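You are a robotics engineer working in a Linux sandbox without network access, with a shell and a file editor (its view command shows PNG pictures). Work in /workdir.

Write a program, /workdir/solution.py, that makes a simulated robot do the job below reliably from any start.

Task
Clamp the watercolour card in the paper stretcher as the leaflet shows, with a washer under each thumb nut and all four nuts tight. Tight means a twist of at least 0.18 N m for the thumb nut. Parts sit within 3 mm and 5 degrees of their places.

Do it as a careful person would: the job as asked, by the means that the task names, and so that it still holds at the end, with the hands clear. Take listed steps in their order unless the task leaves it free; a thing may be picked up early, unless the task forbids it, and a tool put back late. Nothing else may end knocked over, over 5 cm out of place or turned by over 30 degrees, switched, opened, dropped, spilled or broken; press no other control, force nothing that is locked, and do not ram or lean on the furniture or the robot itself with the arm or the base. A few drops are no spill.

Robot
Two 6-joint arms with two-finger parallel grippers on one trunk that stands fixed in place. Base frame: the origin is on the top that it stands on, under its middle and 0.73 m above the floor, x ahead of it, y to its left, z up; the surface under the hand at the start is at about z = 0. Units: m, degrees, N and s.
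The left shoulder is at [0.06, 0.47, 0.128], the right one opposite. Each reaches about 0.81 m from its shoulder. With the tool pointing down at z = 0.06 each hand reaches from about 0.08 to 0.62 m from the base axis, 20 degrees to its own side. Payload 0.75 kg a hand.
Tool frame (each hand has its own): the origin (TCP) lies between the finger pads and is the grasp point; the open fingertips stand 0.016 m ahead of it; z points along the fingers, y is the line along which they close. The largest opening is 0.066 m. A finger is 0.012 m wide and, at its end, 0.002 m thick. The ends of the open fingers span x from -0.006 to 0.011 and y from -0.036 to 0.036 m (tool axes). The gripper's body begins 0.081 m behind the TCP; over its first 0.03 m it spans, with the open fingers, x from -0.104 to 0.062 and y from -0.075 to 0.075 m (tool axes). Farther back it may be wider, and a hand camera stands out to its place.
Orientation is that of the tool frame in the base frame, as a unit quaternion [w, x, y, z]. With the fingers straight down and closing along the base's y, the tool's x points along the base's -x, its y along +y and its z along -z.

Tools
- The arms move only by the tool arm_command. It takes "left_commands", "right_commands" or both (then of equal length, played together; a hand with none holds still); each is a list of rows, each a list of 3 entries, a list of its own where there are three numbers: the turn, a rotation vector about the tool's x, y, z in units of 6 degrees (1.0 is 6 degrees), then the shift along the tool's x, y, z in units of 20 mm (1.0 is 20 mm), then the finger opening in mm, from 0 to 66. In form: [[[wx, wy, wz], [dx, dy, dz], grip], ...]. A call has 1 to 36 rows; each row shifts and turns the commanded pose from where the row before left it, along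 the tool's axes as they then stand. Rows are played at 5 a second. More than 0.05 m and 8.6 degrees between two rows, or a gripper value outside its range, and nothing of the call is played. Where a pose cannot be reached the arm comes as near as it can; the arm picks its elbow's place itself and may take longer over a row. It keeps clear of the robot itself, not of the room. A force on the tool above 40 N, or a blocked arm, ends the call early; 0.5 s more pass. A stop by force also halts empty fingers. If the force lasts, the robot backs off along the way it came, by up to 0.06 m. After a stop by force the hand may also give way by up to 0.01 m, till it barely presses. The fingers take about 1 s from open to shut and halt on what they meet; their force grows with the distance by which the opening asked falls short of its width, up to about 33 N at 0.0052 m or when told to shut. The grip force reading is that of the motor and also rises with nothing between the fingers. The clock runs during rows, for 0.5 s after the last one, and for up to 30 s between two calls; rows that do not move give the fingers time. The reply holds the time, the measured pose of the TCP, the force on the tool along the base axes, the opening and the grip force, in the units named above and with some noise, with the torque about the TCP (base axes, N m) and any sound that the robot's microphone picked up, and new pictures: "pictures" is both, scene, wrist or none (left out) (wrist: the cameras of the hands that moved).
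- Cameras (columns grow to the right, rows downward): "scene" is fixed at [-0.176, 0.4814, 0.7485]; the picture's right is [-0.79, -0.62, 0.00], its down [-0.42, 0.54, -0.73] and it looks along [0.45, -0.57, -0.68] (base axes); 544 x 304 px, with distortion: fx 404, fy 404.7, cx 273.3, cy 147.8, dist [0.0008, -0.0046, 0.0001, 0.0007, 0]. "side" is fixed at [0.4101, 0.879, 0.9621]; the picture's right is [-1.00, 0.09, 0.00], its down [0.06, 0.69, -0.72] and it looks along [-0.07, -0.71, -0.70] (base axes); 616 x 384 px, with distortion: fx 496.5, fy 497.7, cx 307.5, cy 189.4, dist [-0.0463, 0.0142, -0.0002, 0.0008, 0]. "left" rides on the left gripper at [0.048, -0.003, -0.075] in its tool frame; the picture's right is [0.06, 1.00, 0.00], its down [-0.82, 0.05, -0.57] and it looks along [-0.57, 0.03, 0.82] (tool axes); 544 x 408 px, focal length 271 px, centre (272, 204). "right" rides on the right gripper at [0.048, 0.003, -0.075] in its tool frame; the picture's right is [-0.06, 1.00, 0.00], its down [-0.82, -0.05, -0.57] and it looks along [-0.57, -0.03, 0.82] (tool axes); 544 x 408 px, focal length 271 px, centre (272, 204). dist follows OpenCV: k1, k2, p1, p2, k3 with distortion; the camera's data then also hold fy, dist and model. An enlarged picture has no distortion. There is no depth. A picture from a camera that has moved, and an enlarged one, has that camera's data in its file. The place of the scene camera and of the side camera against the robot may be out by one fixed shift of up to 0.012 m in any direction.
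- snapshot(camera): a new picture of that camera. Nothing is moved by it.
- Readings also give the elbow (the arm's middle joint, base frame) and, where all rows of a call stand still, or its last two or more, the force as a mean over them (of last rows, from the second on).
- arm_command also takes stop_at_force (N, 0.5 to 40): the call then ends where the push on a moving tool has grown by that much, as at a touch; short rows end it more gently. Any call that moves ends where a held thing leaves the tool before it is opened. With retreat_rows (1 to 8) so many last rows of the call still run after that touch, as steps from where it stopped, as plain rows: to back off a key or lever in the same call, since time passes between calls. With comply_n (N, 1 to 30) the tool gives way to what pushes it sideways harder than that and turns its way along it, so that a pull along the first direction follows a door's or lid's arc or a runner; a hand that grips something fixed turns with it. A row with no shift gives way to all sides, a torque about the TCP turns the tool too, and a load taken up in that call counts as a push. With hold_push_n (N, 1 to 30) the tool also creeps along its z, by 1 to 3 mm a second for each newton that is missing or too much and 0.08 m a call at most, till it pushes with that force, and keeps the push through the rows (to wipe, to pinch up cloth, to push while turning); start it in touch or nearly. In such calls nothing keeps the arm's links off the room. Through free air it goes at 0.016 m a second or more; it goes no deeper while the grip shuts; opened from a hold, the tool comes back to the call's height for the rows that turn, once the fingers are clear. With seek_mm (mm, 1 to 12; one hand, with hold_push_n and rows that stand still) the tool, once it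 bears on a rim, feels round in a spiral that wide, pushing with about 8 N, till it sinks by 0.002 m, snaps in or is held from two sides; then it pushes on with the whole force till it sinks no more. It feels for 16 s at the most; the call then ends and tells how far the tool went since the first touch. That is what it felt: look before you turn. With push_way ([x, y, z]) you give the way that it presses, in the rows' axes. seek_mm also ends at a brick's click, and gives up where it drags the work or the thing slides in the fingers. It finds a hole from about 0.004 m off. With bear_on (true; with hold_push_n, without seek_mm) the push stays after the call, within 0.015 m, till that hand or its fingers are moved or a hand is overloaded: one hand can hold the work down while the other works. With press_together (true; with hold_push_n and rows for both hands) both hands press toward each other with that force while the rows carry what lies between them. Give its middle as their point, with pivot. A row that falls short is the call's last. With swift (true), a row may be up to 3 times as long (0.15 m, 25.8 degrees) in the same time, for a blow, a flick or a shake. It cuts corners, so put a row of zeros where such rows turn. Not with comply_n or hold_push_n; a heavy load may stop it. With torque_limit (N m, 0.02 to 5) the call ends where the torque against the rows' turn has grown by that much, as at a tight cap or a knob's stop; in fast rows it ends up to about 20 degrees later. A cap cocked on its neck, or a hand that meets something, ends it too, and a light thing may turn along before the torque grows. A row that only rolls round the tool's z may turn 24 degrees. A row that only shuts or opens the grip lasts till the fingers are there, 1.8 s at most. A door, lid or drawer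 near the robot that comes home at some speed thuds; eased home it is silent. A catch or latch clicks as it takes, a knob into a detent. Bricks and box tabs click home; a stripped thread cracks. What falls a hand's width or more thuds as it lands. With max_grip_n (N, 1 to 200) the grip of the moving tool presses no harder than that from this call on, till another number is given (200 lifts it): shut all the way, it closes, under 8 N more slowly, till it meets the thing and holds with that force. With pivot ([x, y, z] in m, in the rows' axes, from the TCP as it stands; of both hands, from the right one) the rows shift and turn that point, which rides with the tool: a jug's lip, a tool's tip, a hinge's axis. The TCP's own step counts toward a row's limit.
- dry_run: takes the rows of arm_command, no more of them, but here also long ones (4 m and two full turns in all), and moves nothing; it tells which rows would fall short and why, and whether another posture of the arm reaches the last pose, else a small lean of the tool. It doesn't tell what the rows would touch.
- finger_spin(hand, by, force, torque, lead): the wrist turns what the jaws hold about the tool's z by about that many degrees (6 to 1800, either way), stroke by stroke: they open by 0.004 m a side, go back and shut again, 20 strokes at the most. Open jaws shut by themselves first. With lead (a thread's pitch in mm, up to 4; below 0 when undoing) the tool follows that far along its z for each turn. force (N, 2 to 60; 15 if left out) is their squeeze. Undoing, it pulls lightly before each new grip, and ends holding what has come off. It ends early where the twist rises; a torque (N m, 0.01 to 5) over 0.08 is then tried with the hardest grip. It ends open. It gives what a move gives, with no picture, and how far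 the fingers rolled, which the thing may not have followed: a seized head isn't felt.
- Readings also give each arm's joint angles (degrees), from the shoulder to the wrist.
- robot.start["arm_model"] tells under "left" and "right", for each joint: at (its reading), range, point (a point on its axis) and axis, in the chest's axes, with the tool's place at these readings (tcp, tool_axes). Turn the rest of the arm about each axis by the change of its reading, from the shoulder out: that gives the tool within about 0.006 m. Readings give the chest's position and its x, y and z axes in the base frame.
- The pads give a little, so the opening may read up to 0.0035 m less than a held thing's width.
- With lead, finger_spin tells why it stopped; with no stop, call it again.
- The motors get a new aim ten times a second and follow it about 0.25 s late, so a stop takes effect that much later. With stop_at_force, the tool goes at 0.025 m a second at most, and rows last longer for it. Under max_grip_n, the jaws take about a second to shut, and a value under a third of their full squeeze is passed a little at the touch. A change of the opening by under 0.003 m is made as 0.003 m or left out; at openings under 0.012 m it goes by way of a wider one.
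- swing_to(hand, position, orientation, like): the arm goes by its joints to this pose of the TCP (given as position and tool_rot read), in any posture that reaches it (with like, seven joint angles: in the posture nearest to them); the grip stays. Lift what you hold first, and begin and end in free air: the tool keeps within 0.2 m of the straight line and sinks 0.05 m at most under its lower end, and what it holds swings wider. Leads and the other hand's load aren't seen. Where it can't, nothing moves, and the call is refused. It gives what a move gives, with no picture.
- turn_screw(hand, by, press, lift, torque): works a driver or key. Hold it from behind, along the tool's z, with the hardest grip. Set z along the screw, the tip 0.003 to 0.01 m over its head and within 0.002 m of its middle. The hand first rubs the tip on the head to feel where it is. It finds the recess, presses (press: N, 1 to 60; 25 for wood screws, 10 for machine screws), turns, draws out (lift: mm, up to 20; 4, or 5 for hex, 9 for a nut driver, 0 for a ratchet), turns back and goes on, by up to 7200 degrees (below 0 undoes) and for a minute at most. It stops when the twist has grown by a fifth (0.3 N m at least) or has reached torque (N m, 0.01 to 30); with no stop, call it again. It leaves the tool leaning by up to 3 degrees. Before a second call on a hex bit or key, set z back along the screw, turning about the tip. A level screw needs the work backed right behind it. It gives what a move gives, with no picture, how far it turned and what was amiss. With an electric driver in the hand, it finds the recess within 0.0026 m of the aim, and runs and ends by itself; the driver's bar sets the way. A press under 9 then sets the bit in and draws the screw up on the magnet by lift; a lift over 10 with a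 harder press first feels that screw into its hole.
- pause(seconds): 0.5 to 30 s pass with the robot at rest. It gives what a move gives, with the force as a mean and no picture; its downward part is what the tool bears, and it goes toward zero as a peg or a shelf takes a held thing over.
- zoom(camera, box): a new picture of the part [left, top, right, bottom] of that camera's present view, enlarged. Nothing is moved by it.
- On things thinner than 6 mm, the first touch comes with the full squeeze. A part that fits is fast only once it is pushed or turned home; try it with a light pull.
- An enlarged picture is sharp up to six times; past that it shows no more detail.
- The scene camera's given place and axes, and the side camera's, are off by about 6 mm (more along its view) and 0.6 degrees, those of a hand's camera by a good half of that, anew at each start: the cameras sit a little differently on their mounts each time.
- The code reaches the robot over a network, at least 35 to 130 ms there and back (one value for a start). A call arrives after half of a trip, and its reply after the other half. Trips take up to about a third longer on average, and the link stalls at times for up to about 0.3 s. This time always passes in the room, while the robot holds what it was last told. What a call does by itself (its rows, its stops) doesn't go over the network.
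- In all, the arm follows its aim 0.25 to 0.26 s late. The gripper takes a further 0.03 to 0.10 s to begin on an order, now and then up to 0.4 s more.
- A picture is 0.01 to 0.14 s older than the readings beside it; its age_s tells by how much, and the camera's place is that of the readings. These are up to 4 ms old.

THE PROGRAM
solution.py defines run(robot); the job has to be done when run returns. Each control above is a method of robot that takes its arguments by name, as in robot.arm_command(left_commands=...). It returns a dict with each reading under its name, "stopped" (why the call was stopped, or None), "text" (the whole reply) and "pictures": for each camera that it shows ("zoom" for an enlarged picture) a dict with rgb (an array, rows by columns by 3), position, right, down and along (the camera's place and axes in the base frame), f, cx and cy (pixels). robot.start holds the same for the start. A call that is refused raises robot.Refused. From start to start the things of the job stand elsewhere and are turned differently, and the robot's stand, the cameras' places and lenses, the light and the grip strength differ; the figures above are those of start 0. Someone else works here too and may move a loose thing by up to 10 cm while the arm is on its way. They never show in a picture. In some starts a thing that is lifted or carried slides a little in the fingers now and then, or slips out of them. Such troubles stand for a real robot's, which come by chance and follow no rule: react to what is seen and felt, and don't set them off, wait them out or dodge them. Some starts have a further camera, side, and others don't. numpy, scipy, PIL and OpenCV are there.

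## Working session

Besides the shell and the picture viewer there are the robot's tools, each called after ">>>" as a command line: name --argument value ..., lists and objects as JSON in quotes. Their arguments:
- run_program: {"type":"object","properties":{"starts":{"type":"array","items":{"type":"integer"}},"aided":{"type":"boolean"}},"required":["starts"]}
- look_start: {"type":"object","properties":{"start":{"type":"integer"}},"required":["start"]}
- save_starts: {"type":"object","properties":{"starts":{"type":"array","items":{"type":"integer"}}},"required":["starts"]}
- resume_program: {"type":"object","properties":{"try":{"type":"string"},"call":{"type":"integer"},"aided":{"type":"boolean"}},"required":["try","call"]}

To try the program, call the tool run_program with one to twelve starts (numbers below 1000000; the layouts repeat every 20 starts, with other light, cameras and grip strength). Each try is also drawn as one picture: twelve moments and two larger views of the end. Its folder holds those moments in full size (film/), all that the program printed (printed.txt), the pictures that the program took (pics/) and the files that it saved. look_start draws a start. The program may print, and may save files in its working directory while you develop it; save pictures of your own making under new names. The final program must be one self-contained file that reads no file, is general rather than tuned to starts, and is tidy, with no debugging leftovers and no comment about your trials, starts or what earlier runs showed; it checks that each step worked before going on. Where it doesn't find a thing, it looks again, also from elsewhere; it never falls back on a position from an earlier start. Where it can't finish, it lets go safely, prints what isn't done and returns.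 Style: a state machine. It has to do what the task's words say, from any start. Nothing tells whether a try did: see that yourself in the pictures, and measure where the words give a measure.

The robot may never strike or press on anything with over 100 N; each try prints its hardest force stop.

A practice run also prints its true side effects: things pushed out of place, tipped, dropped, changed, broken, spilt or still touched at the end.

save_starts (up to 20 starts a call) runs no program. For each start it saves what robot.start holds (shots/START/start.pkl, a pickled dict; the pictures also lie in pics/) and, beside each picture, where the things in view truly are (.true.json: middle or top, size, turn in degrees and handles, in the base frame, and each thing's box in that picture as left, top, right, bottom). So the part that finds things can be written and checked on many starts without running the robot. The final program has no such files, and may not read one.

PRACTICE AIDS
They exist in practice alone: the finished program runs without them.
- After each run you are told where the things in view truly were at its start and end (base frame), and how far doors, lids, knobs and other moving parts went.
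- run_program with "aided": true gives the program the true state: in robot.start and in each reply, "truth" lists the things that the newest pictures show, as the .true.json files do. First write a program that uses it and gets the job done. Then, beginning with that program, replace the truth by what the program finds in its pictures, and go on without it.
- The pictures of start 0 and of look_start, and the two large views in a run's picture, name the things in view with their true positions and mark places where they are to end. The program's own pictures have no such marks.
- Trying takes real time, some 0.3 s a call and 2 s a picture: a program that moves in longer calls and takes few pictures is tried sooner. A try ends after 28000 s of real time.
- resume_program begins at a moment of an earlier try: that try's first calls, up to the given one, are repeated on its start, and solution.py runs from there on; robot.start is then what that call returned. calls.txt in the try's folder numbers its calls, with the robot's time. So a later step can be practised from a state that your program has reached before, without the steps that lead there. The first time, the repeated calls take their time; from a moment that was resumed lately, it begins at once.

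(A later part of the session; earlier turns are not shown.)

```bash
cd /workdir; cat dev/src/72_eyes.py
```

```text
# ---------------------------------------------------------------- keeping track of the parts

class Lookout:
    """Finds the parts with the hands' cameras and keeps the cell's list of them true."""

    def __init__(self, cell):
        self.cell = cell

    def allowed(self, kind, without=None):
        """A test for the places where a part of this kind may yet turn up."""
        cell = self.cell
        taken = [(inverse(levelled(part.place)), part.kind.size[:2] + 0.009 * (kind is WASHER))
                 for part in cell.lying(without) if part.kind is not CARD or kind is CARD]

        def test(points):
            x, y, _ = np.moveaxis(apply(inverse(cell.base), points), -1, 0)
            free = (x > -0.29) & (x < BOARD_HALF[0] + 0.03) & (y > -WALL) & (y < np.where(x < -0.17, 0.5, 0.42))
            for arm in cell.arms:
                free &= np.linalg.norm(points[..., :2] - arm.chain.shoulder[:2], axis=-1) > 0.1
            for back, size in taken:
                free &= (np.abs(apply(back, points)[..., :2]) > size).any(-1)
            return free
        return test

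    def missing(self, kind):
        return len(kind.seats) - sum(part.kind is kind for part in self.cell.parts)

    def gather(self, views):
        """Adds to the list what the views show of the parts that are missing from it."""
        for kind in (CARD, LONG_BAR, SHORT_BAR, NUT, WASHER):
            fits = search(kind, views, self.allowed(kind), self.cell.screens()) if self.missing(kind) else ()
            for fit in sorted(fits, key=lambda fit: -fit.rating):
                say('   candidate', kind.name, '%.2f %.2f' % (fit.rating, fit.weakest), fit.place[:3, 3] * 1000)
                if (self.missing(kind) and fit.rating > 0.6 and (fit.weakest > 0.25 or fit.rating > 0.7)
                        and self.allowed(kind)(fit.place[:3, 3])):
                    self.cell.add(Part(kind, tidied(kind, fit.place)))

    def survey(self, views=()):
        """Looks over the whole work top, and once more from elsewhere if a part is still missing."""
        cell, views = self.cell, list(views)
        spots = apply(cell.base, [(x, y, -0.02) for x in np.arange(-0.28, 0.19, 0.02) for y in np.arange(-0.57, 0.5, 0.02)])
        spots = spots[self.allowed(CARD)(spots) | (np.abs(apply(inverse(cell.base), spots)[:, 1]) < 0.4)]

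        def cover(shown, eye):
            sight = eye - spots
            return shown * (sight[:, 2] / np.linalg.norm(sight, axis=1)) ** 3

        covered = sum(cover(view.shows(view.project(spots)), view.camera[:3, 3]) for view in views)
        for wanted in (0.6, 1.8):
            for arm in sorted(cell.arms, key=lambda arm: abs(arm.tool[1, 3])):
                mine = spots[:, 1] * arm.chain.side > -0.02
                options = [(joints, cover(arm.sees(tool, spots), point - sight))
                           for point in spots[mine][::53] for joints, tool, sight in cell.viewpoints(arm, point, 0.35, (0, 20))
                           if cell.room_for(arm, tool, cell.fixed) > 0.06]
                for _ in range(6):
                    gains = [np.minimum(gain, np.maximum(wanted - covered, 0))[mine].sum() for _, gain in options]
                    best = np.argmax([gain * (1 - arm.effort(joints) / 400) for gain, (joints, _) in zip(gains, options)])
                    if gains[best] < 4:
                        break
                    joints, gain = options.pop(best)
                    arm.opening = WIDE_OPEN
                    cell.travel(arm, joints, look=True)
                    views.append(arm.view())
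                    covered = covered + gain
            self.gather(views)
            if not any(self.missing(kind) for kind in KINDS):
                return

    def views_of(self, arm, points, distance, screens=(), unlike=()):
        """Views of some points from two sides, as far as the arm can get them, and unlike some earlier views."""
        views = []
        for _ in range(2):
            sights = [points.mean(0) - view.camera[:3, 3] for view in (*unlike, *views)]
            options = (self.cell.viewpoint(arm, points, distance * factor, sights, screens) for factor in (1, 1.3, 1.7))
            joints = next((joints for joints in options if joints is not None), None)
            if joints is not None:
                arm.opening = WIDE_OPEN
                self.cell.travel(arm, joints, look=True)
                views.append(arm.view())
        return views

    def close_views(self, arm, part, place, unlike=()):
        return self.views_of(arm, apply(place, part.kind.cloud), part.kind.distance, self.cell.screens(part), unlike)

    def confirm(self, arm, part):
        """Makes sure from the hand's newest picture that a part is still there, and corrects its place.

        An edge of the card may not show against pale things, so the others have to do at a second go.
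        """
        fit = rated_fit(part.kind, [arm.view()], part.place, spread(0.7, [0.002, 0.002, 0.001]), (8, 5, 3),
                        self.cell.screens(part, arm))
        say('   check', part.kind.name, '%.2f %.2f' % (fit.rating, fit.weakest), mm(difference(fit.place, part.place)), true(arm, part=part, place=fit.place))
        pinned = fit.weakest > 0.1 or (part.kind is CARD and part.setbacks)
        if fit.rating < (0.33 if part.kind.radius else 0.5) or not pinned:
            raise Trouble(f"the {part.kind.name} has been moved")
        part.place = shifted(part.place, fit.place[:3, 3] - part.place[:3, 3])

    def check_grip(self, arm, keep=True):
        """Sees how the held part sits in the fingers. A passing strain is not kept as its grip.

        This camera looks along a bar, so it is left to the other one to tell how far that has slid.
        A washer is tried at several tilts; shadows easily make it look rounder than it is, but not flatter.
        """
        kind, tool, view = arm.part.kind, arm.tool, arm.view()
        degrees = {NUT: (3, 10, 3), WASHER: (1, 1, 3)}.get(kind, (2, 3, 1))
        play = spread(degrees, (0.003, 0.0005, 0.003), arm.grip[:3, 3], TIP * UP)
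        if not kind.radius:
            along = np.r_[0, 0, 0, arm.grip[:3, 0]] / 0.00003
            play = np.linalg.inv(np.linalg.inv(play) + np.outer(along, along))
        axes, fits = np.kron(np.eye(2), tool[:3, :3]), []
        for tilt in (0, 10, 20, 32, -10, -20) if kind is WASHER else [0]:
            guess = tool @ moved(arm.grip, np.radians([0, tilt, 0, 0, 0, 0]))
            fit = rated_fit(kind, [view], guess, axes @ play @ axes.T, (14, 8, 4, 3))
            fits.append((max(0.003 * tilt, -0.012 * tilt) - fit.support, fit))
        _, fit = cheapest(fits)
        say('   grip', kind.name, '%.2f %.2f %.2f' % (fit.rating, fit.support, fit.weakest), mm(difference(inverse(tool) @ fit.place, arm.grip)), 'gap %.1f' % (1000 * arm.gap))
        if fit.rating < 0.45 or abs(arm.gap - arm.width) > 0.004:
            raise Trouble(f"the {kind.name} is not where it should be in the fingers")
        arm.part.place = fit.place
        if keep:
            arm.grip = inverse(tool) @ fit.place

    def sees_stud(self, arm):
        """Whether a stud stands out in front of the held washer in the hand's newest picture; it is far the brighter."""
        view, place = arm.view(), arm.part.place
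        sight = unit(apply(inverse(place), view.camera[:3, 3]))
        behind = -sight * (1, 1, 0) * min(0.005 / sight[2], 0.0045 / np.hypot(*sight[:2]))
        rim = WASHER.cloud[1::2] * (1, 1, 0)
        stud, face = (np.median(view.sample(view.image[..., 1], view.project(apply(place, points + WASHER_THICK / 2 * UP))[None])) + 5
                      for points in (behind + 0.13 * rim, 0.7 * rim))
        say('   stud %.2f' % (stud / face))
        return stud > 1.6 * face

    def measure(self, arm):
        """The other hand looks where the held part and the base are. Returns whether it saw the part."""
        cell, part, helper = self.cell, arm.part, self.cell.other(arm)
        arm.relax(look=True)
        views = self.close_views(helper, part, arm.tool @ arm.grip)
        arm.play([], look=True)
        part.place = arm.tool @ arm.grip
        doubt = spread(4, 0.006, part.place[:3, 3], apply(arm.tool, TIP * UP))
        fit = rated_fit(part.kind, views, part.place, doubt, (24, 14, 8, 5, 3), cell.screens(part))
        say('   measured %.2f %.2f' % (fit.rating, fit.weakest), len(views), mm(difference(fit.place, part.place)), true(arm, place=fit.place))
        if fit.rating > 0.55:
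            part.place, arm.grip = fit.place, inverse(arm.tool) @ fit.place
            self.track_base(views)
        cell.park(helper)
        return fit.rating > 0.55

    def fit_base(self, views, guess, doubt, reaches, viewer=None):
        """A fit of the base together with the bars that are home on it."""
        cell = self.cell
        bars = [part for part in cell.parts if part.done and part.kind in (LONG_BAR, SHORT_BAR)]
        others = [(part.kind.shape, part.place) for part in cell.parts if part not in bars] + cell.busy_hands(viewer)
        return Fit(views, cell.base_shape, guess, doubt, reaches, others, [(bar.kind.shape, bar.kind.seats[bar.seat]) for bar in bars])

    def track_base(self, views, viewer=None):
        """Follows the base, which has some play between its cleats."""
        doubt = spread((0.01, 0.01, 0.5), (0.0015, 0.0015, 0.0001))
        fit = self.fit_base(views, self.cell.base, doubt, (10, 6, 4, 3), viewer)
        say('   base %.2f %.2f' % (fit.support, fit.weakest), fit.count, mm(difference(fit.place, self.cell.base)))
        if fit.support > 0.5:
            self.cell.place_base(fit.place)

    def refind_base(self, arm):
        """Looks at the whole base from two sides, in case it has been pushed out of its cleats."""
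        cell, doubt = self.cell, spread((0.01, 0.01, 3), (0.01, 0.01, 0.0001))
        views = self.views_of(arm, apply(cell.base, cell.base_shape.points[::4]), 0.36)
        steps = [np.zeros(6), *cell.chance.multivariate_normal(np.zeros(6), doubt, 8)]
        fit = max((self.fit_base(views, moved(cell.base, step), doubt, (18, 10, 5, 3)) for step in steps),
                  key=lambda fit: fit.support + fit.weakest)
        say('   refound base %.2f %.2f' % (fit.support, fit.weakest), fit.count, mm(difference(fit.place, cell.base)))
        if fit.support > 0.55 and fit.weakest > 0.3:
            cell.place_base(fit.place)

    def follow_nut(self, arm, nut):
        """Finds a nut on its stud in the hand's newest picture; the base may have given way."""
        view = arm.view()
        fit = max((rated_fit(NUT, [view], guess, spread(0.5, 0.003), (14, 8, 4, 3))
                   for guess in (nut.place, slide_onto(view, NUT.shape, nut.place, 30))), key=lambda fit: fit.rating)
        say('      nut %.2f' % fit.rating, 1000 * apply(inverse(arm.tool), fit.place[:3, 3]), true(arm, part=nut, place=fit.place))
        if fit.rating < 0.6:
            raise Trouble("a thumb nut is not between the fingers")
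        nut.place = shifted(nut.place, fit.place[:3, 3] - nut.place[:3, 3])

    def seat_miss(self, arm, part):
        """How far the corners of a part on a seat are from their places, in the base's axes; None if it is not there."""
        cell, kind, views = self.cell, part.kind, []
        for _ in range(2):
            views = self.close_views(arm, part, cell.base @ kind.seats[part.seat], views)
            self.track_base(views)
            goal = cell.seat_place(part, part.seat)
            guess = part.place if kind is CARD else shifted(goal, (kind is NUT and not part.tight) * THREAD_LENGTH * UP)
            doubt = spread((1, 1, 3), (0.005, 0.005, 0.001)) if kind is CARD else spread((3, 3, 0.5), (0.001, 0.001, 0.004))
            fit = rated_fit(kind, views, guess, doubt, (12, 7, 4, 3), cell.screens(part))
            say('   seated? %.2f %.2f' % (fit.rating, fit.weakest), len(views), mm(difference(fit.place, goal)), true(arm, part=part, place=fit.place))
            if fit.rating > 0.55:
                part.place = fit.place
                return (apply(fit.place, kind.cloud) - apply(goal, kind.cloud)) @ cell.base[:3, :3]
        return None

    def inspect(self, arm, part):
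        """Takes a close look at a part from two sides; follows it if it has been moved."""
        cell, kind, views = self.cell, part.kind, []
        for _ in range(3):
            views = self.close_views(arm, part, part.place, views)
            if not views:
                break
            fit = identify(kind, views, levelled(part.place), cell.screens(part))
            alone = [rated_fit(kind, [view], fit.place, spread(0.5, 0.0007), (3,), cell.screens(part)).rating for view in views]
            say('   inspect',kind.name,fit.place[:3,3]*1000,'tilt %.0f'%angle_between(fit.place[:3,2],UP),'%.2f'%fit.rating,np.array(alone))
            if fit.rating > 0.68 and alone[-1] > 0.55:
                part.place = tidied(kind, fit.place)
                sunk = -clearance(cell.fixed[:2], apply(part.place, kind.cloud))
                part.place = shifted(part.place, np.clip(sunk, 0, 0.0015) * UP)
                return
            window = {"middle": part.place[:2, 3], "reach": [0.13 + kind.size.max()] * 2}
            fit = next((fit for fit in search(kind, views[-1:], self.allowed(kind, part), cell.screens(part), **window)
                        if fit.rating > 0.6), None)
            if fit is None:
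                break
            part.place = fit.place
        cell.parts.remove(part)
        raise Trouble(f"a {kind.name} is not where it was seen")
```

```bash
cd /workdir; cat dev/src/85_nuts.py dev/src/90_job.py dev/src/60_finding.py
```

```text
# ---------------------------------------------------------------- turning the nuts

class Tightener:
    """Turns a nut down its stud with the last joint, stroke by stroke, and measures the twist at the end.

    That joint's axis passes close to one edge of the pads, where they squeeze a nut out. So the
    hand is centred by sight for each stroke. For the last pull the nut is taken in mid-pad, and
    by the flats on which the last stroke had it.
    """

    LEAN_COST = 2.6
    OPENING = 0.037
    DEPTH = 0.0115
    CLEAR = 0.016
    GRABS = 5
    STROKE = 290
    STROKES = 18
    PULLS = 3
    SQUEEZE = 18
    SNUG = 0.12
    AIM = 0.28
    ENOUGH = 0.235

    def __init__(self, cell, lookout):
        self.cell, self.lookout = cell, lookout

    def around(self, nut, axes, offset=0.0):
        """The tool's pose with these axes that has the nut between the fingers."""
        return pose(nut.place[:3, 3], axes) @ pose((-offset, 0, -self.DEPTH))

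    def stance(self, nut):
        """The arm that stands best over a nut, and its tool's pose there; far out it has to lean."""
        options = []
        for arm, lean in product(self.cell.arms, range(16)):
            tool = self.around(nut, leaning(heading(nut.place[:3, 3] - arm.chain.shoulder), -lean))
            options.append((arm.strain(np.array([tool, tool @ pose(-HOVER * UP)])).max() + self.LEAN_COST * lean, arm, tool))
        cost, arm, tool = cheapest(options)
        say('   stance', arm.name, 'cost %.0f lean %.0f' % (cost, angle_between(tool[:3, 2], -UP)))
        if cost == np.inf:
            raise Trouble("neither hand can turn a thumb nut")
        return arm, tool

    def grab(self, arm, nut, axis, offset, squeeze):
        """Brings the open hand down round the nut and shuts it; again, if the arm has settled elsewhere."""
        for _ in range(self.GRABS):
            self.lookout.follow_nut(arm, nut)
            tool = self.around(nut, swing(arm.tool[:3, 2], axis) @ arm.tool[:3, :3], offset)
            arm.settle(tool, np.array([self.DEPTH * UP]), 0.0011, 0.0025)
            say('      centred', 1000 * apply(inverse(arm.tool), nut.place[:3, 3]), arm.force, arm.robot.n)
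            arm.relax(rest=0)
            arm.set_fingers(0.0, squeeze)
            miss = apply(inverse(arm.tool), nut.place[:3, 3]) - (offset, 0, self.DEPTH)
            say('      shut', 1000 * miss, 'gap %.1f' % (1000 * arm.gap))
            if abs(arm.gap - 2 * NUT_RADIUS) < 0.004 and (np.abs(miss) < (0.0025, 0.004, 0.004)).all():
                return
            arm.set_fingers(self.OPENING, look=True)
        raise Trouble("the fingers missed a thumb nut")

    def wind_back(self, arm, degrees):
        """Turns the open hand back above the nut. Returns the joint's own friction."""
        if arm.roll(-degrees, 23.9, rest=2, look=True):
            raise Trouble("the fingers caught on something")
        return abs(arm.torque[2])

    def pull(self, arm, friction):
        """Turns on in short steps till the twist is reached, or the pads slip. Returns the twist."""
        start, twists = arm.tool[:3, 3], [0.0]
        for step in range(20):
            stopped = arm.roll(4, 4, rest=3)
            twists.append(arm.torque[2] - friction)
            twist, slip = sorted(twists)[-2], np.linalg.norm(arm.tool[:3, 3] - start)
            if stopped or twist > self.AIM or slip > 0.0035 or (step > 10 and twist < self.SNUG):
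                break
        say('   pull', np.array(twists), 'friction %.2f' % friction, 1000 * (arm.tool[:3, 3] - start), 'gap %.1f' % (1000 * arm.gap), true(arm, part=Part(NUT, None), place=arm.tool))
        return twist

    def tighten(self, nut):
        arm, tool = self.stance(nut)
        arm.opening, axis = self.OPENING, tool[:3, 2]
        self.cell.travel(arm, arm.reach(tool @ pose(-HOVER * UP)), rest=0)
        frictions, pulls, snug = [], [], False
        for _ in range(self.STROKES):
            roll = np.degrees(arm.joints[5])
            if snug:
                self.wind_back(arm, 45 * round((roll + 10) / 45))
                self.grab(arm, nut, axis, TIP_MIDDLE, FULL_SQUEEZE)
                pulls.append(self.pull(arm, np.median(frictions)))
                nut.tight = max(pulls) > (self.AIM if len(pulls) < self.PULLS else self.ENOUGH)
                snug = pulls[-1] > self.SNUG
            else:
                frictions.append(self.wind_back(arm, roll + self.STROKE / 2))
                self.grab(arm, nut, axis, 0.0013, self.SQUEEZE)
                snug = bool(arm.roll(self.STROKE, 12, torque_limit=self.SNUG))
                say('   stroke', (arm.reply['stopped'] or '')[:60], 'gap %.1f' % (1000 * arm.gap), arm.force, '%.2f %.2f' % (arm.torque[2], frictions[-1]), true(arm, part=nut, place=arm.tool))
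            nut.turned = True
            arm.set_fingers(self.OPENING)
            arm.rise(-(HOVER if nut.tight else self.CLEAR) * axis, rest=0)
            if nut.tight:
                return
        raise Trouble("a thumb nut does not get tight")


# ---------------------------------------------------------------- the job

class Job:
    """The state machine. Each state is a method that returns the next one; trouble leads to recover."""

    STEPS = 400
    SETBACKS = 30
    SETBACKS_PER_PART = 8
    SURVEYS = 6

    def __init__(self, robot):
        self.robot = robot
        self.cell = Cell(robot)
        self.lookout = Lookout(self.cell)
        self.planner = Planner(self.cell)
        self.hands = Handler(self.cell, self.lookout, self.planner)
        self.cards = CardHandler(self.cell, self.lookout)
        self.tightener = Tightener(self.cell, self.lookout)
        self.views, self.calibrated = [], []
        self.part = self.move = self.trouble = self.failed = None
        self.setbacks = self.surveys = 0

    def run(self, state):
        for _ in range(self.STEPS):
            say(enter(self, state))
            try:
                state = state()
            except (Trouble, self.robot.Refused) as trouble:
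                say('TROUBLE', trouble)
                self.trouble, self.failed, self.setbacks = trouble, state, self.setbacks + 1
                state = self.recover if self.setbacks < self.SETBACKS else None
            if state is None:
                break
        self.finish()

    def locate(self):
        """Finds the stretcher's base; after a failure, the hands look from elsewhere as well."""
        cell, pictures = self.cell, self.robot.start["pictures"]
        views = [View(pictures[name], white_gains(pictures[name]["rgb"])) for name in ("scene", "side") if name in pictures]
        for arm in cell.arms:
            if self.setbacks:
                spot = np.r_[cell.chance.uniform((0.25, -0.15), (0.45, 0.1)), 0]
                joints = cell.viewpoint(arm, spot[None], 0.4)
                cell.travel(arm, arm.joints if joints is None else joints, look=True)
            views.append(arm.view())
        base = find_base(views)
        if base is None:
            raise Trouble("the stretcher's base was not found")
        cell.room = surroundings(base, [arm.chain.shoulder for arm in cell.arms])
        cell.right.chain.wall = base[1, 3] - WALL
        cell.place_base(base)
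        return self.calibrate

    def calibrate(self):
        for arm in self.cell.arms:
            if arm not in self.calibrated:
                self.views += [arm.view(shot) for shot in self.cell.calibrate(arm)]
                say('   calibrated', arm.name, np.array([arm.calibration.miss(s) for s in arm.sightings]))
                self.calibrated.append(arm)
        return self.survey

    def survey(self):
        self.surveys += 1
        self.lookout.survey(self.views)
        self.views = []
        return self.choose

    def choose(self):
        """Picks the next part in the leaflet's order; one that is already on the base comes first."""
        cell = self.cell
        for kind in KINDS:
            if self.lookout.missing(kind):
                self.trouble = f"a {kind.name} was not found"
                return self.survey if self.surveys < self.SURVEYS else None
            waiting = [part for part in cell.parts if part.kind is kind and not part.done]
            if waiting:
                self.part = min(waiting, key=lambda part: (not cell.on_base(part), part.setbacks, abs(part.place[1, 3])))
                cell.restless = 8 * max(0, self.part.setbacks - 1)
                if self.part.setbacks > self.SETBACKS_PER_PART:
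                    return None
                return self.inspect if self.part.seat is None else self.verify
        return None

    def nearer_arm(self):
        return self.cell.left if self.part.place[1, 3] > 0 else self.cell.right

    def inspect(self):
        self.lookout.inspect(self.nearer_arm(), self.part)
        self.part.seat = self.cell.seat_under(self.part)
        return self.plan if self.part.seat is None else self.verify

    def plan(self):
        self.move = (self.cards if self.part.kind is CARD else self.planner).plan(self.part)
        if self.move is None:
            if self.cell.holder(self.part):
                raise Trouble(f"the other hand cannot take the {self.part.kind.name} over")
            return self.shove
        say('   move', self.move.arm.name, 'cost %.0f' % self.move.cost, 'seat', self.move.seat, 'pitch %.0f' % angle_between(self.move.grip.place[:3, 2], -UP), self.move.grip.place[:3, 3] * 1000, self.move.goal[:3, 3] * 1000)
        return self.take

    def shove(self):
        self.part.setbacks += 1
        self.hands.drag(self.part, self.planner.clearings(self.part))
        return self.choose

    def take(self):
        (self.cards if self.part.kind is CARD else self.hands).take(self.part, self.move)
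        return self.seat if self.move.seat is not None else self.hold_out if self.move.aloft else self.put_down

    def hold_out(self):
        arm = self.move.arm
        self.cell.travel(arm, arm.reach(self.move.goal @ inverse(arm.grip)), look=True, rest=2)
        arm.relax(look=True)
        self.lookout.check_grip(arm)
        return self.plan

    def put_down(self):
        self.hands.put_down(self.move.arm, self.move.goal)
        self.part.setbacks += 0.5
        return self.inspect

    def seat(self):
        if self.part.kind is CARD:
            self.cards.lay(self.move)
        else:
            self.hands.thread_on(self.move.arm, self.move.seat)
        self.part.seat = self.move.seat
        return self.verify

    def verify(self):
        """Looks whether the part is home. A nut that is on its thread keeps its seat in any case."""
        part, loose = self.part, self.part.kind is NUT and not self.part.tight
        miss = self.lookout.seat_miss(self.nearer_arm(), part)
        if miss is not None and part.kind is CARD:
            if np.abs(miss[:, :2]).max() > 0.0026 or np.linalg.norm(miss.mean(0)[:2]) > 0.0011 + 0.00015 * part.setbacks:
                return self.nudge
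        elif miss is None or miss[:, 2].max() > SEATED + loose * THREAD_LENGTH:
            part.seat, part.tight = part.seat if part.turned else None, False
            raise Trouble(f"the {part.kind.name} is not " + ("at its place" if miss is None else "all the way down"))
        part.done = not loose
        return self.tighten if loose else self.choose

    def nudge(self):
        self.part.setbacks += 1
        self.hands.drag(self.part, [(0, self.cell.seat_place(self.part, 0), 0)])
        return self.choose

    def tighten(self):
        self.tightener.tighten(self.part)
        return self.verify

    def recover(self):
        """Frees the hands, then goes on from the last sound state."""
        if self.part:
            self.part.setbacks += 1
        for arm in self.cell.arms:
            self.free(arm)
        if len(self.calibrated) == len(self.cell.arms):
            return self.relocate if self.failed in (self.seat, self.verify, self.nudge, self.tighten) else self.choose
        self.cell.restless = 8 * self.setbacks
        return None if self.setbacks > self.SURVEYS else self.calibrate if self.calibrated else self.locate

    def relocate(self):
        self.lookout.refind_base(self.nearer_arm())
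        return self.choose

    def free(self, arm):
        """Lays down what a hand still holds, and lifts the hand."""
        if not arm.anchored:
            arm.anchor()
        if arm.part and arm.gap < arm.width - 0.004:
            arm.lose()
        if not arm.part:
            return self.hands.withdraw(arm)
        try:
            self.cards.lay(self.move, insist=True) if arm.part.kind is CARD else self.hands.lay_aside(arm)
        except Trouble:
            self.hands.let_down(arm) if arm.part else self.hands.withdraw(arm)

    def finish(self):
        """Takes the hands clear, and tells what is left undone."""
        for step, arm in product((self.free, self.cell.park), self.cell.arms):
            with suppress(Trouble, self.robot.Refused):
                step(arm)
        undone = {kind.name: len(kind.seats) - sum(part.done for part in self.cell.parts if part.kind is kind) for kind in KINDS}
        if any(undone.values()):
            print("Not done:", ", ".join(f"{count} x {name}" for name, count in undone.items() if count), f"({self.trouble})")
        else:
            print("The card is clamped, and all four thumb nuts are tight.")


def run(robot):
    job = Job(robot)
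    job.run(job.locate)
# ---------------------------------------------------------------- finding things

class Plan:
    """The work top from above at some height, pieced together from views."""

    CELL = 0.003

    def __init__(self, views, height, middle=(0.35, -0.07), reach=(0.35, 0.68)):
        self.views = views
        axes = [np.arange(at - far, at + far, self.CELL) for at, far in zip(middle, reach)]
        self.points = np.stack([*np.meshgrid(*axes, indexing="ij"), np.full((len(axes[0]), len(axes[1])), height)], -1)
        self.pixels = [view.project(self.points) for view in views]
        self.weights = []
        for view, pixels in zip(views, self.pixels):
            sight = view.camera[:3, 3] - self.points
            self.weights.append(view.shows(pixels) * (sight[..., 2] / np.linalg.norm(sight, axis=2)) ** 3)

    def layers(self, colour):
        return [view.sample(view.likely(colour), pixels) for view, pixels in zip(self.views, self.pixels)]

    def blend(self, layers):
        votes = sum(layer * weight for layer, weight in zip(layers, self.weights))
        return (votes / (sum(self.weights) + 0.02)).astype(np.float32)

    def share(self, colour):
        """From -1 to 1: whether each cell has this colour; 0 where no view shows it."""
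        layers = [2 * layer - 1 for layer in self.layers(colour)]
        if colour == "brass":
            layers = [np.maximum(layer, 1.3 * view.sample(view.glare, pixels) - 1)
                      for layer, view, pixels in zip(layers, self.views, self.pixels)]
        return self.blend(layers)

    def stencil(self, half, radius, yaw, border):
        """Weights for the mean over a turned and rounded rectangle, less that over a border round it."""
        reach = int((np.hypot(*half) + radius + 1.5 * border) / self.CELL) + 1
        cells = self.CELL * np.stack(np.mgrid[-reach:reach + 1, -reach:reach + 1], -1)
        past = np.abs(cells @ about(UP, yaw)[:2, :2]) - half
        away = np.linalg.norm(np.maximum(past, 0), axis=2) + np.minimum(past.max(2), 0) - radius
        inside = ramp(away, self.CELL / 2, -self.CELL / 2)
        around = ramp(away, border + self.CELL / 2, border - self.CELL / 2) - inside
        return (inside / inside.sum() - 0.5 * around / around.sum()).astype(np.float32)

    def rate(self, share, half, radius, border):
        """For each cell, how well the outline fits there at the best yaw (1 at most), and that yaw."""
        yaws = np.arange(-90, 90, 180 if radius else 3)
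        ratings = np.array([cv2.filter2D(share, -1, self.stencil(np.array(half), radius, yaw, border),
                                         borderType=cv2.BORDER_CONSTANT) for yaw in yaws])
        return ratings.max(0) / 1.5, yaws[ratings.argmax(0)]

    def dark_spots(self):
        """For each cell, by how much a washer there would be darker than all that lies round it."""
        layers = []
        for layer in self.layers("dark"):
            layer = cv2.GaussianBlur(layer, (0, 0), 0.5)
            steps = [np.roll(layer, np.round(2 * way[:2]).astype(int), (0, 1))
                     - np.roll(layer, np.round(4.7 * way[:2]).astype(int), (0, 1))
                     for way in (about(UP, angle)[:, 0] for angle in range(0, 360, 45))]
            layers.append(np.clip(np.sort(steps, 0)[1:3].mean(0) / 0.15, -0.3, 1))
        return self.blend(layers)


def find_base(views):
    """A wooden rectangle with the board's colour round it, or None."""
    plan = Plan(views, BASE_TOP)
    ratings, yaws = plan.rate((plan.share("wood") - plan.share("board")) / 2, BASE_HALF, 0, 0.03)
    cell = np.unravel_index(ratings.argmax(), ratings.shape)
    if ratings[cell] < 0.3:
        return None
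    place = pose(plan.points[cell], about(UP, yaws[cell]))
    shape, doubt = base_shape(), spread([0.01, 0.01, 4], [0.015, 0.015, 0.0001])
    fits = [Fit([view], shape, place @ pose(axes=about(UP, yaw)), doubt, (12, 8, 5, 3))
            for view in views for yaw in (-5, 0, 5)]
    fit = max(fits, key=lambda fit: (fit.support - 0.4) * fit.count)
    if fit.support < 0.6:
        return place
    return pose(np.r_[fit.place[:2, 3], place[2, 3]], about(UP, heading(fit.place[:3, 0])))


def telling_views(kind, views, place, count=3):
    """Those few views that show a part best, and from the most different sides."""
    worth, sights = [], []
    for view in views:
        sight = place[:3, 3] - view.camera[:3, 3]
        shown = view.shows(view.project(apply(place, kind.cloud))).mean()
        worth.append(shown ** 2 * (sight @ view.camera[:3, 2] > 0) * np.sqrt(abs(unit(sight)[2])) / (sight @ sight))
        sights.append(sight)
    chosen = []
    while len(chosen) < count and max(worth) > 0.5:
        chosen.append(int(np.argmax(worth)))
        worth = [value * ramp(angle_between(sight, sights[chosen[-1]]), 0, 30) for value, sight in zip(worth, sights)]
    return [views[index] for index in chosen]


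def rated_fit(kind, views, guess, covariance, reaches, others=()):
    """A fit with a rating from 0 to 1 for how well it explains the views."""
    fit = Fit(views, kind.shape, guess, covariance, reaches, others)
    fit.rating = (fit.support + np.mean([overlap(view, kind.shape, fit.place, others) for view in views] or 0)) / 2
    return fit


def identify(kind, views, rough, others=()):
    """Tries the ways in which a part may lie about a rough place, and returns the best fit.

    A washer's lean hardly shows, so it counts as level unless that fits clearly worse.
    """
    views = telling_views(kind, views, rough)
    doubt = spread({NUT: 15, CARD: (1, 1, 5)}.get(kind, 6), [0.006, 0.006, 0.008])
    reaches = (12, 7, 4) if kind.radius else (18, 10, 5)
    guesses = [rough @ pose(axes=stance) for stance in kind.stances]
    guesses += [rough @ pose(about(UP, yaw) @ (0.006, 0, 0)) for yaw in range(0, 360, 60) if kind.radius]
    fits = []
    for guess in guesses:
        fits.append(rated_fit(kind, views, guess, doubt, reaches, others))
        if len(fits) == 2 and max(fit.rating for fit in fits) > 0.9:
            break
    best = sorted(fits, key=lambda fit: -fit.rating)[:3]
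    best = max((rated_fit(kind, views, fit.place, doubt, (5, 3, 3), others) for fit in best), key=lambda fit: fit.rating)
    if kind is not WASHER:
        return best
    level = rated_fit(kind, views, levelled(best.place), spread(0.5, 0.005), (7, 4, 3), others)
    return level if level.rating > best.rating - 0.08 else best


def search(kind, views, allowed, others=(), **window):
    """Fits of the things that look like this kind of part, the likeliest first."""
    plan = Plan(views, 0.04 if kind is CARD else 0.02, **window)
    if kind is WASHER:
        ratings, yaws = plan.dark_spots(), np.zeros(plan.points.shape[:2])
    else:
        ratings, yaws = plan.rate(plan.share(kind.shape.colour), kind.half[:2], 0.85 * kind.radius,
                                  0.02 if kind is CARD else 0.009)
    ratings = ratings * allowed(plan.points)
    for _ in range(2 * len(kind.seats) + 1):
        cell = np.unravel_index(ratings.argmax(), ratings.shape)
        if ratings[cell] < (0.12 if kind is NUT else 0.3):
            return
        rough = pose(plan.points[cell], about(UP, yaws[cell]))
        yield identify(kind, views, rough, others)
        ratings[(np.abs(apply(inverse(rough), plan.points)[..., :2]) < kind.size[:2] + 0.008).all(2)] = 0
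```

```bash
cd /workdir; cat dev/src/00_head.py dev/src/50_arm.py; sed -n 1,120p dev/src/70_cell.py
```

```text
"""Clamp the watercolour card in the paper stretcher."""

from contextlib import suppress
from functools import lru_cache
from itertools import product

import cv2
import numpy as np
from scipy.spatial.transform import Rotation

# Sizes of the kit (m).
SKIN = 0.0003
BOARD_TOP = 0.012
BOARD_HALF = (0.16, 0.41)
WALL = 0.58
BASE_HALF = (0.100, 0.130)
BASE_TOP = 0.036
BASE_THICK = 0.018
STUD_RADIUS = 0.003
STUD_HEIGHT = 0.033
LONG_SPAN = 0.226
SHORT_SPAN = 0.164
STUDS = np.array([[x * SHORT_SPAN / 2, y * LONG_SPAN / 2, 0.0] for x in (-1, 1) for y in (-1, 1)])
BAR_WIDTH = 0.026
BAR_THICK = 0.016
BAR_HOLE = 0.0035
BEVEL = 0.00012
LAP_PLAY = 0.0005
CARD_HALF = (0.074, 0.105)
CARD_THICK = 0.002
WASHER_RADIUS = 0.010
WASHER_HOLE = 0.0035
WASHER_THICK = 0.004
NUT_RADIUS = 0.01277
NUT_BOSS = 0.0076
NUT_HOLE = 0.0031
NUT_HEIGHT = 0.016
NUT_HEAD = 0.011
THREAD_LENGTH = 0.006
SEATED = 0.003

# Colours of the kit in white light: logarithms of red and of blue over green.
WOOD_TINT = (0.185, -0.285)
BOARD_TINT = (-0.12, 0.06)
WASHER_TINT = (-0.025, 0.05)

# The robot.
GAMMA = 1.35
WAIST_INWARD = 75.5
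WAIST_OUTWARD = 60.0
WIDE_OPEN = 0.066
FULL_SQUEEZE = 200
TIP = 0.016
TIP_SEEN = 0.0172
TIP_WIDTH = 0.010
TIP_MIDDLE = 0.003
FINGER_ROOM = 0.012
ELBOW_ROOM = 0.095
TOUCH = 16
HOVER = 0.03
LENS = (0.048, 0.0, -0.075)
HAND_BOXES = (((0.002, 0, -0.002), (0.017, 0.035, 0.018)), ((0, 0, -0.05), (0.033, 0.06, 0.03)),
              ((-0.02, 0, -0.135), (0.088, 0.08, 0.06)))


# ---------------------------------------------------------------- an arm

class Trouble(Exception):
    """A step did not go as planned."""


class Arm:
    """One arm with its fingers and its camera. All poses here are true ones, after calibration.

    The joints are soft and have friction, so each is commanded ahead of where it should stand:
    by its droop under gravity, and by half its dead band in the way it is going.
    """

    BAND = np.radians([0.27, 0.6, 0.42, 0.1, 0.17, 0.3])
    DROOP = np.radians([0, -2.4, -2.1, 0, 0, 0])
    STRIDE = np.radians([3.5, 3.5, 4, 6, 6, 7])

    def __init__(self, robot, name):
        self.robot, self.name = robot, name
        start = robot.start
        picture = start["pictures"][name]
        self.chain = Chain(start["arm_model"][name], start["chest position"])
        self.calibration = Calibration(self.chain, inverse(self.reading(start)) @ picture_pose(picture))
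        self.gains = white_gains(picture["rgb"])
        self.opening = WIDE_OPEN
        self.command, self.anchored = None, False
        self.bias, self.way = np.zeros(6), np.zeros(6)
        self.sightings = []
        self.part = self.grip = self.width = None
        self.note(start)
        self.frame = self.view()

    def reading(self, reply):
        w, x, y, z = reply[self.name + "_tool_rot"]
        return pose(reply[self.name + "_position"], Rotation.from_quat([x, y, z, w]).as_matrix())

    def note(self, reply):
        """Takes in a reply; the camera's pose is finer than the other readings."""
        self.reply = reply
        self.picture = (reply.get("pictures") or {}).get(self.name)
        read = self.reading(reply)
        if self.picture is not None:
            read = picture_pose(self.picture) @ inverse(self.calibration.lens)
        self.joints = self.chain.solve(read)
        self.gap = reply[self.name + "_finger_gap"]
        self.force = np.array(reply[self.name + "_force"], float)
        self.torque = np.array(reply[self.name + "_ft_torque"], float)

    @property
    def tool(self):
        return self.calibration.tool(self.joints)

    def solids(self):
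        """The hand and the forearm as boxes, for the other arm to keep clear of."""
        fore = self.chain.frames(self.joints)[1]
        middle = apply(self.tool, -self.chain.hand * UP) - fore[:, 2] * self.chain.fore / 2
        return hand_solids(self.tool) + [solid(pose(middle, fore), (0, 0, self.chain.fore / 2 + 0.04), 0.05)]

    def solve(self, tool, room=0.0):
        """The joints for a pose, or None where it is out of reach."""
        joints = self.calibration.joints(tool)
        return joints if self.chain.room(joints) >= room else None

    def strain(self, tools):
        """How awkward each of a stack of poses is; inf where it is out of reach."""
        errors = self.calibration.errors
        return self.chain.strain(self.chain.solve(inverse(self.calibration.mounting(errors)) @ tools) - errors[:6])

    def reach(self, tool):
        joints = self.solve(tool, -1.0)
        if joints is None:
            raise Trouble(f"the {self.name} arm cannot reach that far")
        return joints

    def effort(self, joints):
        """How far it is to these joints, in degrees of the slowest one."""
        return np.degrees(np.abs((joints - self.joints) * self.STRIDE[0] / self.STRIDE).max())

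    def droop(self, joints):
        return self.DROOP * self.chain.levers(joints) + self.bias

    def anchor(self):
        """Gives the arm an absolute command where it stands, so that rows can count from it."""
        self.command, self.way = self.joints + self.droop(self.joints), np.zeros(6)
        self.anchored = True
        aim = self.chain.forward(self.command)
        x, y, z, w = Rotation.from_matrix(aim[:3, :3]).as_quat().tolist()
        self.note(self.robot.swing_to(hand=self.name, position=aim[:3, 3].tolist(), orientation=[w, x, y, z],
                                      like=list(self.reply[self.name + "_joint angles"])))

    def row(self, start, end):
        step = inverse(start) @ end
        return [(np.degrees(rotvec(step[:3, :3])) / 6).tolist(), (step[:3, 3] / 0.02).tolist(),
                1000 * float(np.clip(self.opening, 0, WIDE_OPEN))]

    def send(self, aims, look=False, **options):
        """Sends commanded poses as rows. Returns why the arm stopped early, or None."""
        rows = [self.row(*pair) for pair in zip(aims, aims[1:])]
        for first in range(0, len(rows), 36):
            pictures = {"pictures": "wrist"} if look and first + 36 >= len(rows) else {}
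            self.note(self.robot.arm_command(**{self.name + "_commands": rows[first:first + 36]},
                                             **pictures, **options))
            cause = self.reply["stopped"] or ("out of reach" if "out of reach" in self.reply["text"] else None)
            if cause:
                self.command, self.way = self.joints + self.droop(self.joints), np.zeros(6)
                self.anchored = False
                if self.part and "left the tool" in cause:
                    self.lose()
                return cause
        return None

    def lose(self):
        """Takes note that the held part has slipped out, and lies somewhere below."""
        self.part.place = levelled(self.tool @ self.grip)
        self.part.place[2, 3] = 0.025
        self.part = None

    def play(self, commands, rest=1, **options):
        """Goes through joint commands, and rests for some rows."""
        aims = [self.chain.forward(self.command)]
        for command in commands:
            aims += between(aims[-1], self.chain.forward(command), 0.045, 8.3)
            self.command = command
        return self.send(aims + aims[-1:] * rest, **options)

    def roll(self, degrees, stride, rest=0, **options):
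        """Sets the fingers, then turns the last joint alone."""
        angles = np.linspace(0, degrees, int(abs(degrees) / stride) + 2)
        start = self.chain.forward(self.command)
        self.command = self.command + np.radians([0, 0, 0, 0, 0, degrees])
        return self.send([start @ pose(axes=about(UP, angle)) for angle in [0, *angles] + [degrees] * rest], **options)

    def telling(self, change):
        """The part of a change of the joints that moves the tool; a nearly straight elbow hardly does."""
        here = self.chain.forward(self.joints)
        slopes = np.array([difference(self.chain.forward(self.joints + step), here) / 1e-6
                           for step in 1e-6 * np.eye(6)]) * (0.1, 0.1, 0.1, 1, 1, 1)
        normal = slopes @ slopes.T
        return np.linalg.solve(normal + 0.02 ** 2 * np.eye(6), normal @ change)

    def follow(self, path, free=True, **options):
        """Takes the joints along a path; in free air, the miss at its end corrects the droop."""
        commands, last = [], self.joints
        for joints in path:
            self.way = np.where(np.abs(joints - last) > np.radians(0.04), np.sign(joints - last), self.way)
            last = joints
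            commands.append(joints + self.droop(joints) + self.BAND * self.way)
        cause = self.play(commands, **options)
        if free and not cause and np.linalg.norm(self.force) < TOUCH:
            self.bias += 0.5 * self.telling(last - self.joints)
        return cause

    def steps(self, start, end):
        count = int(np.abs((end - start) / self.STRIDE).max()) + 1
        return [start + (end - start) * share for share in np.linspace(0, 1, count + 1)[1:]]

    def glide(self, *targets, stride=0.015, **options):
        """Moves the tool along straight lines."""
        tools = [tool for pair in zip((self.tool, *targets), targets) for tool in between(*pair, stride, 5)]
        cause = self.follow([self.reach(tool) for tool in tools], **options)
        if cause:
            raise Trouble(f"the {self.name} arm was stopped: {cause}")

    def rise(self, shift, **options):
        """Draws the hand up and away. At the end of its reach, the shoulder alone lifts it."""
        if not self.anchored:
            self.anchor()
        goal = self.solve(shifted(self.tool, shift))
        if goal is None:
            goal = self.joints - 2 * np.linalg.norm(shift) * np.eye(6)[1]
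        cause = self.follow(np.linspace(self.joints, goal, 4)[1:], **options)
        if cause:
            raise Trouble(f"the {self.name} arm was stopped: {cause}")

    def miss(self, target, marks):
        """How far the worst of some points of the tool is from its place: sideways, and in height."""
        off = apply(target, marks) - apply(self.tool, marks)
        return np.hypot(off[:, 0], off[:, 1]).max(), np.abs(off[:, 2]).max()

    def settle(self, target, marks, sideways=0.0007, height=0.002, tries=6, push=TOUCH):
        """Nudges the tool until those points of it are in their places; eases off where it meets something."""
        goal, bias = self.reach(target), self.bias.copy()
        for attempt in range(tries + 1):
            if np.linalg.norm(self.force) > push:
                self.bias = bias
                return self.relax(look=True)
            if attempt == tries or np.all(np.divide(self.miss(target, marks), (sideways, height)) < 1 + 0.12 * attempt):
                return
            self.follow([self.joints + self.telling(goal - self.joints)], look=True)

    def relax(self, **options):
        """Puts the commands in the middle of the dead bands, where the joints do not creep."""
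        self.way = np.zeros(6)
        self.play([self.joints + self.droop(self.joints)], **options)

    def set_fingers(self, opening, squeeze=FULL_SQUEEZE, **options):
        """Opens or shuts the fingers where the hand stands."""
        self.opening = opening
        return self.play([], rest=2, max_grip_n=squeeze, **options)

    def shot(self):
        """The newest picture with the joints and the opening that go with it."""
        if self.picture is None:
            self.play([], look=True)
        return self.picture, self.joints, self.gap

    def view(self, shot=None):
        """A picture with the camera's true pose and the fingers masked out."""
        picture, joints, gap = shot or self.shot()
        tool = self.calibration.tool(joints)
        view = View(picture, self.gains, tool @ self.calibration.eye())
        for side in (-1, 1):
            near, far, back, inner = finger_edges(gap - 0.002, side)
            near, outward = near + (0.001, 0, 0.0007), side * 0.3 * LEFT
            corners = [near, near + side * 0.002 * LEFT, near + 0.028 * back, near + 0.028 * back + outward,
                       far + 0.075 * inner + outward, far + 0.075 * inner, far]
            cv2.fillPoly(view.blind, [view.project(apply(tool, corners)).astype(np.int32)], 1)
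        return view

    def sees(self, tool, points):
        """Which points the camera would show past the open fingers with the tool in this pose."""
        local = apply(inverse(tool @ self.calibration.eye()), points)
        return self.frame.shows(self.frame.project(apply(self.frame.camera, local)), 8)

    def aimed(self, axes, point, row, distance):
        """The tool's pose with these axes whose camera has the point on a row of its picture."""
        eye = self.calibration.eye()
        ray = eye[:3, :3] @ unit([0, row, 1])
        return pose(point - axes @ (eye[:3, 3] + distance * ray), axes)


# ---------------------------------------------------------------- both arms at the work top

class Cell:
    """The two arms and what is known about the things before them."""

    def __init__(self, robot):
        self.robot = robot
        self.left, self.right = self.arms = Arm(robot, "left"), Arm(robot, "right")
        self.base = None
        self.base_shape, self.hand_shape = base_shape(), hand_shape()
        self.room = self.fixed = [solid(np.eye(4), (2, 2, 0.1))]
        self.parts = []
        self.chance, self.restless = np.random.default_rng(0), 0

    def place_base(self, base):
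        """Takes note of where the base stands, and with it the parts that are seated on it."""
        for part in self.parts:
            if part.seat is not None:
                part.place = base @ inverse(self.base) @ part.place
        self.base, self.fixed = base, self.room + base_solids(base)

    def add(self, part):
        """Lists a part; a card or washer found well above the board rests on a stand."""
        self.parts.append(part)
        height = part.place[2, 3] - self.base[2, 3] + BASE_TOP
        if part.kind in (CARD, WASHER) and not self.on_base(part) and height > BOARD_TOP + 0.006:
            half = (CARD_HALF[0] + 0.006, CARD_HALF[1] - 0.039) if part.kind is CARD else (0.004, 0.004)
            self.room.append(solid(part.place @ pose(-(0.02 + part.kind.half[2]) * UP), (*half, 0.019)))
            self.place_base(self.base)

    def on_base(self, part):
        return (np.abs(apply(inverse(self.base), part.place[:3, 3])[:2]) < BASE_HALF).all()

    def free_seats(self, kind):
        taken = [part.seat for part in self.parts if part.kind is kind]
        return [seat for seat in range(len(kind.seats)) if seat not in taken]

    def seat_place(self, part, seat):
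        """A seat's pose, turned as the part nearly is."""
        return max(self.base @ part.kind.seats[seat] @ part.kind.twins, key=lambda place: place[:3, 0] @ part.place[:3, 0])

    def seat_under(self, part):
        """The free seat on which a part lies, or None. The card need only lie flat between the studs."""
        kind = part.kind
        sideways, height = {CARD: (0.03, 0.005), NUT: (0.004, THREAD_LENGTH + SEATED)}.get(kind, (0.004, SEATED))
        for seat in self.free_seats(kind):
            off = np.abs(apply(part.place, kind.cloud) - apply(self.seat_place(part, seat), kind.cloud))
            if off[:, :2].max() < sideways and off[:, 2].max() < height:
                return seat
        return None

    def whim(self):
        """A chance cost, so that a step that has failed is tried another way."""
        return self.chance.uniform(0, self.restless)

    def holder(self, part):
        return next((arm for arm in self.arms if arm.part is part), None)

    def lying(self, without=None):
        return [part for part in self.parts if part is not without and not self.holder(part)]

    def solids(self, without=None):
        return self.fixed + [part.kind.solid(part.place) for part in self.lying(without)]

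    def screens(self, without=None, viewer=None):
        """The shapes that may hide a part from a camera."""
        return ([(self.base_shape, self.base)] + [(part.kind.shape, part.place) for part in self.lying(without)]
                + self.busy_hands(viewer))

    def busy_hands(self, viewer=None):
        return [(self.hand_shape, arm.tool) for arm in self.arms if arm.part and arm is not viewer]

    def other(self, arm):
        return self.left if arm is self.right else self.right

    def obstacles(self, arm):
        """All that an arm has to keep clear of; the other arm counts while it holds a part."""
        other = self.other(arm)
        return self.solids() + (other.solids() + [other.part.kind.solid(other.tool @ other.grip)] if other.part else [])

    def room_for(self, arm, tool, solids=None):
        """How far a hand in this pose, and what it holds, stay from everything else."""
        points, pads = hand_cloud(round(max(arm.opening, arm.gap), 3))
        if arm.part:
            load = apply(arm.grip, arm.part.kind.cloud)
            points, pads = np.r_[points, load], np.r_[pads, np.zeros(len(load))]
        return clearance(solids or self.obstacles(arm), apply(tool, points), pads)

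    def route(self, arm, goal):
        """A path of joints to the goal that climbs over whatever lies between."""
        solids = self.obstacles(arm)
        ends = [arm.tool, arm.calibration.tool(goal)]
        rooms = np.array([self.room_for(arm, end, solids) - 0.002 for end in ends])
        least = min(0, arm.chain.room(np.array([arm.joints, goal])).min()) - 0.5

        def clear(joints, wanted):
            tool = arm.calibration.tool(joints)
            away = np.array([np.linalg.norm(difference(tool, end) * (0.1, 0.1, 0.1, 1, 1, 1)) for end in ends])
            return (arm.chain.room(joints) >= least
                    and self.room_for(arm, tool, solids) >= min(wanted, *(rooms + 10 * (wanted - 0.008) * away)))

        lifts = [np.radians(degrees) * np.array(way) for degrees in (0, 3, 6, 10, 15, 22, 30)
                 for way in ((0, -1, 0, 0, 1, 0), (0, 0.2, -1.4, 0, 1.2, 0))][1:]
        detours = np.radians(self.chance.normal((0, -4, -8, 0, 12, 0), (8, 8, 12, 8, 12, 20), (200, 2, 6)))
        for wanted, lift in [*product((0.03, 0.015, 0.008), lifts), *product([0.008], detours)]:
            stops = np.clip(np.array([arm.joints, goal]) + lift, *arm.chain.limits.T) if lift.any() else []
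            stops = [arm.joints, *stops, goal]
            path = [joints for pair in zip(stops, stops[1:]) for joints in arm.steps(*pair)]
            if all(clear((before + after) / 2, wanted) and clear(after, wanted)
                   for before, after in zip([arm.joints] + path, path)):
                return path
        raise Trouble(f"there is no free way for the {arm.name} arm")

    def travel(self, arm, goal, **options):
        """Takes an arm to the given joints, once the other one is out of its way."""
        if not self.other(arm).part:
            self.park(self.other(arm))
        self.go(arm, goal, **options)

    def go(self, arm, goal, **options):
```

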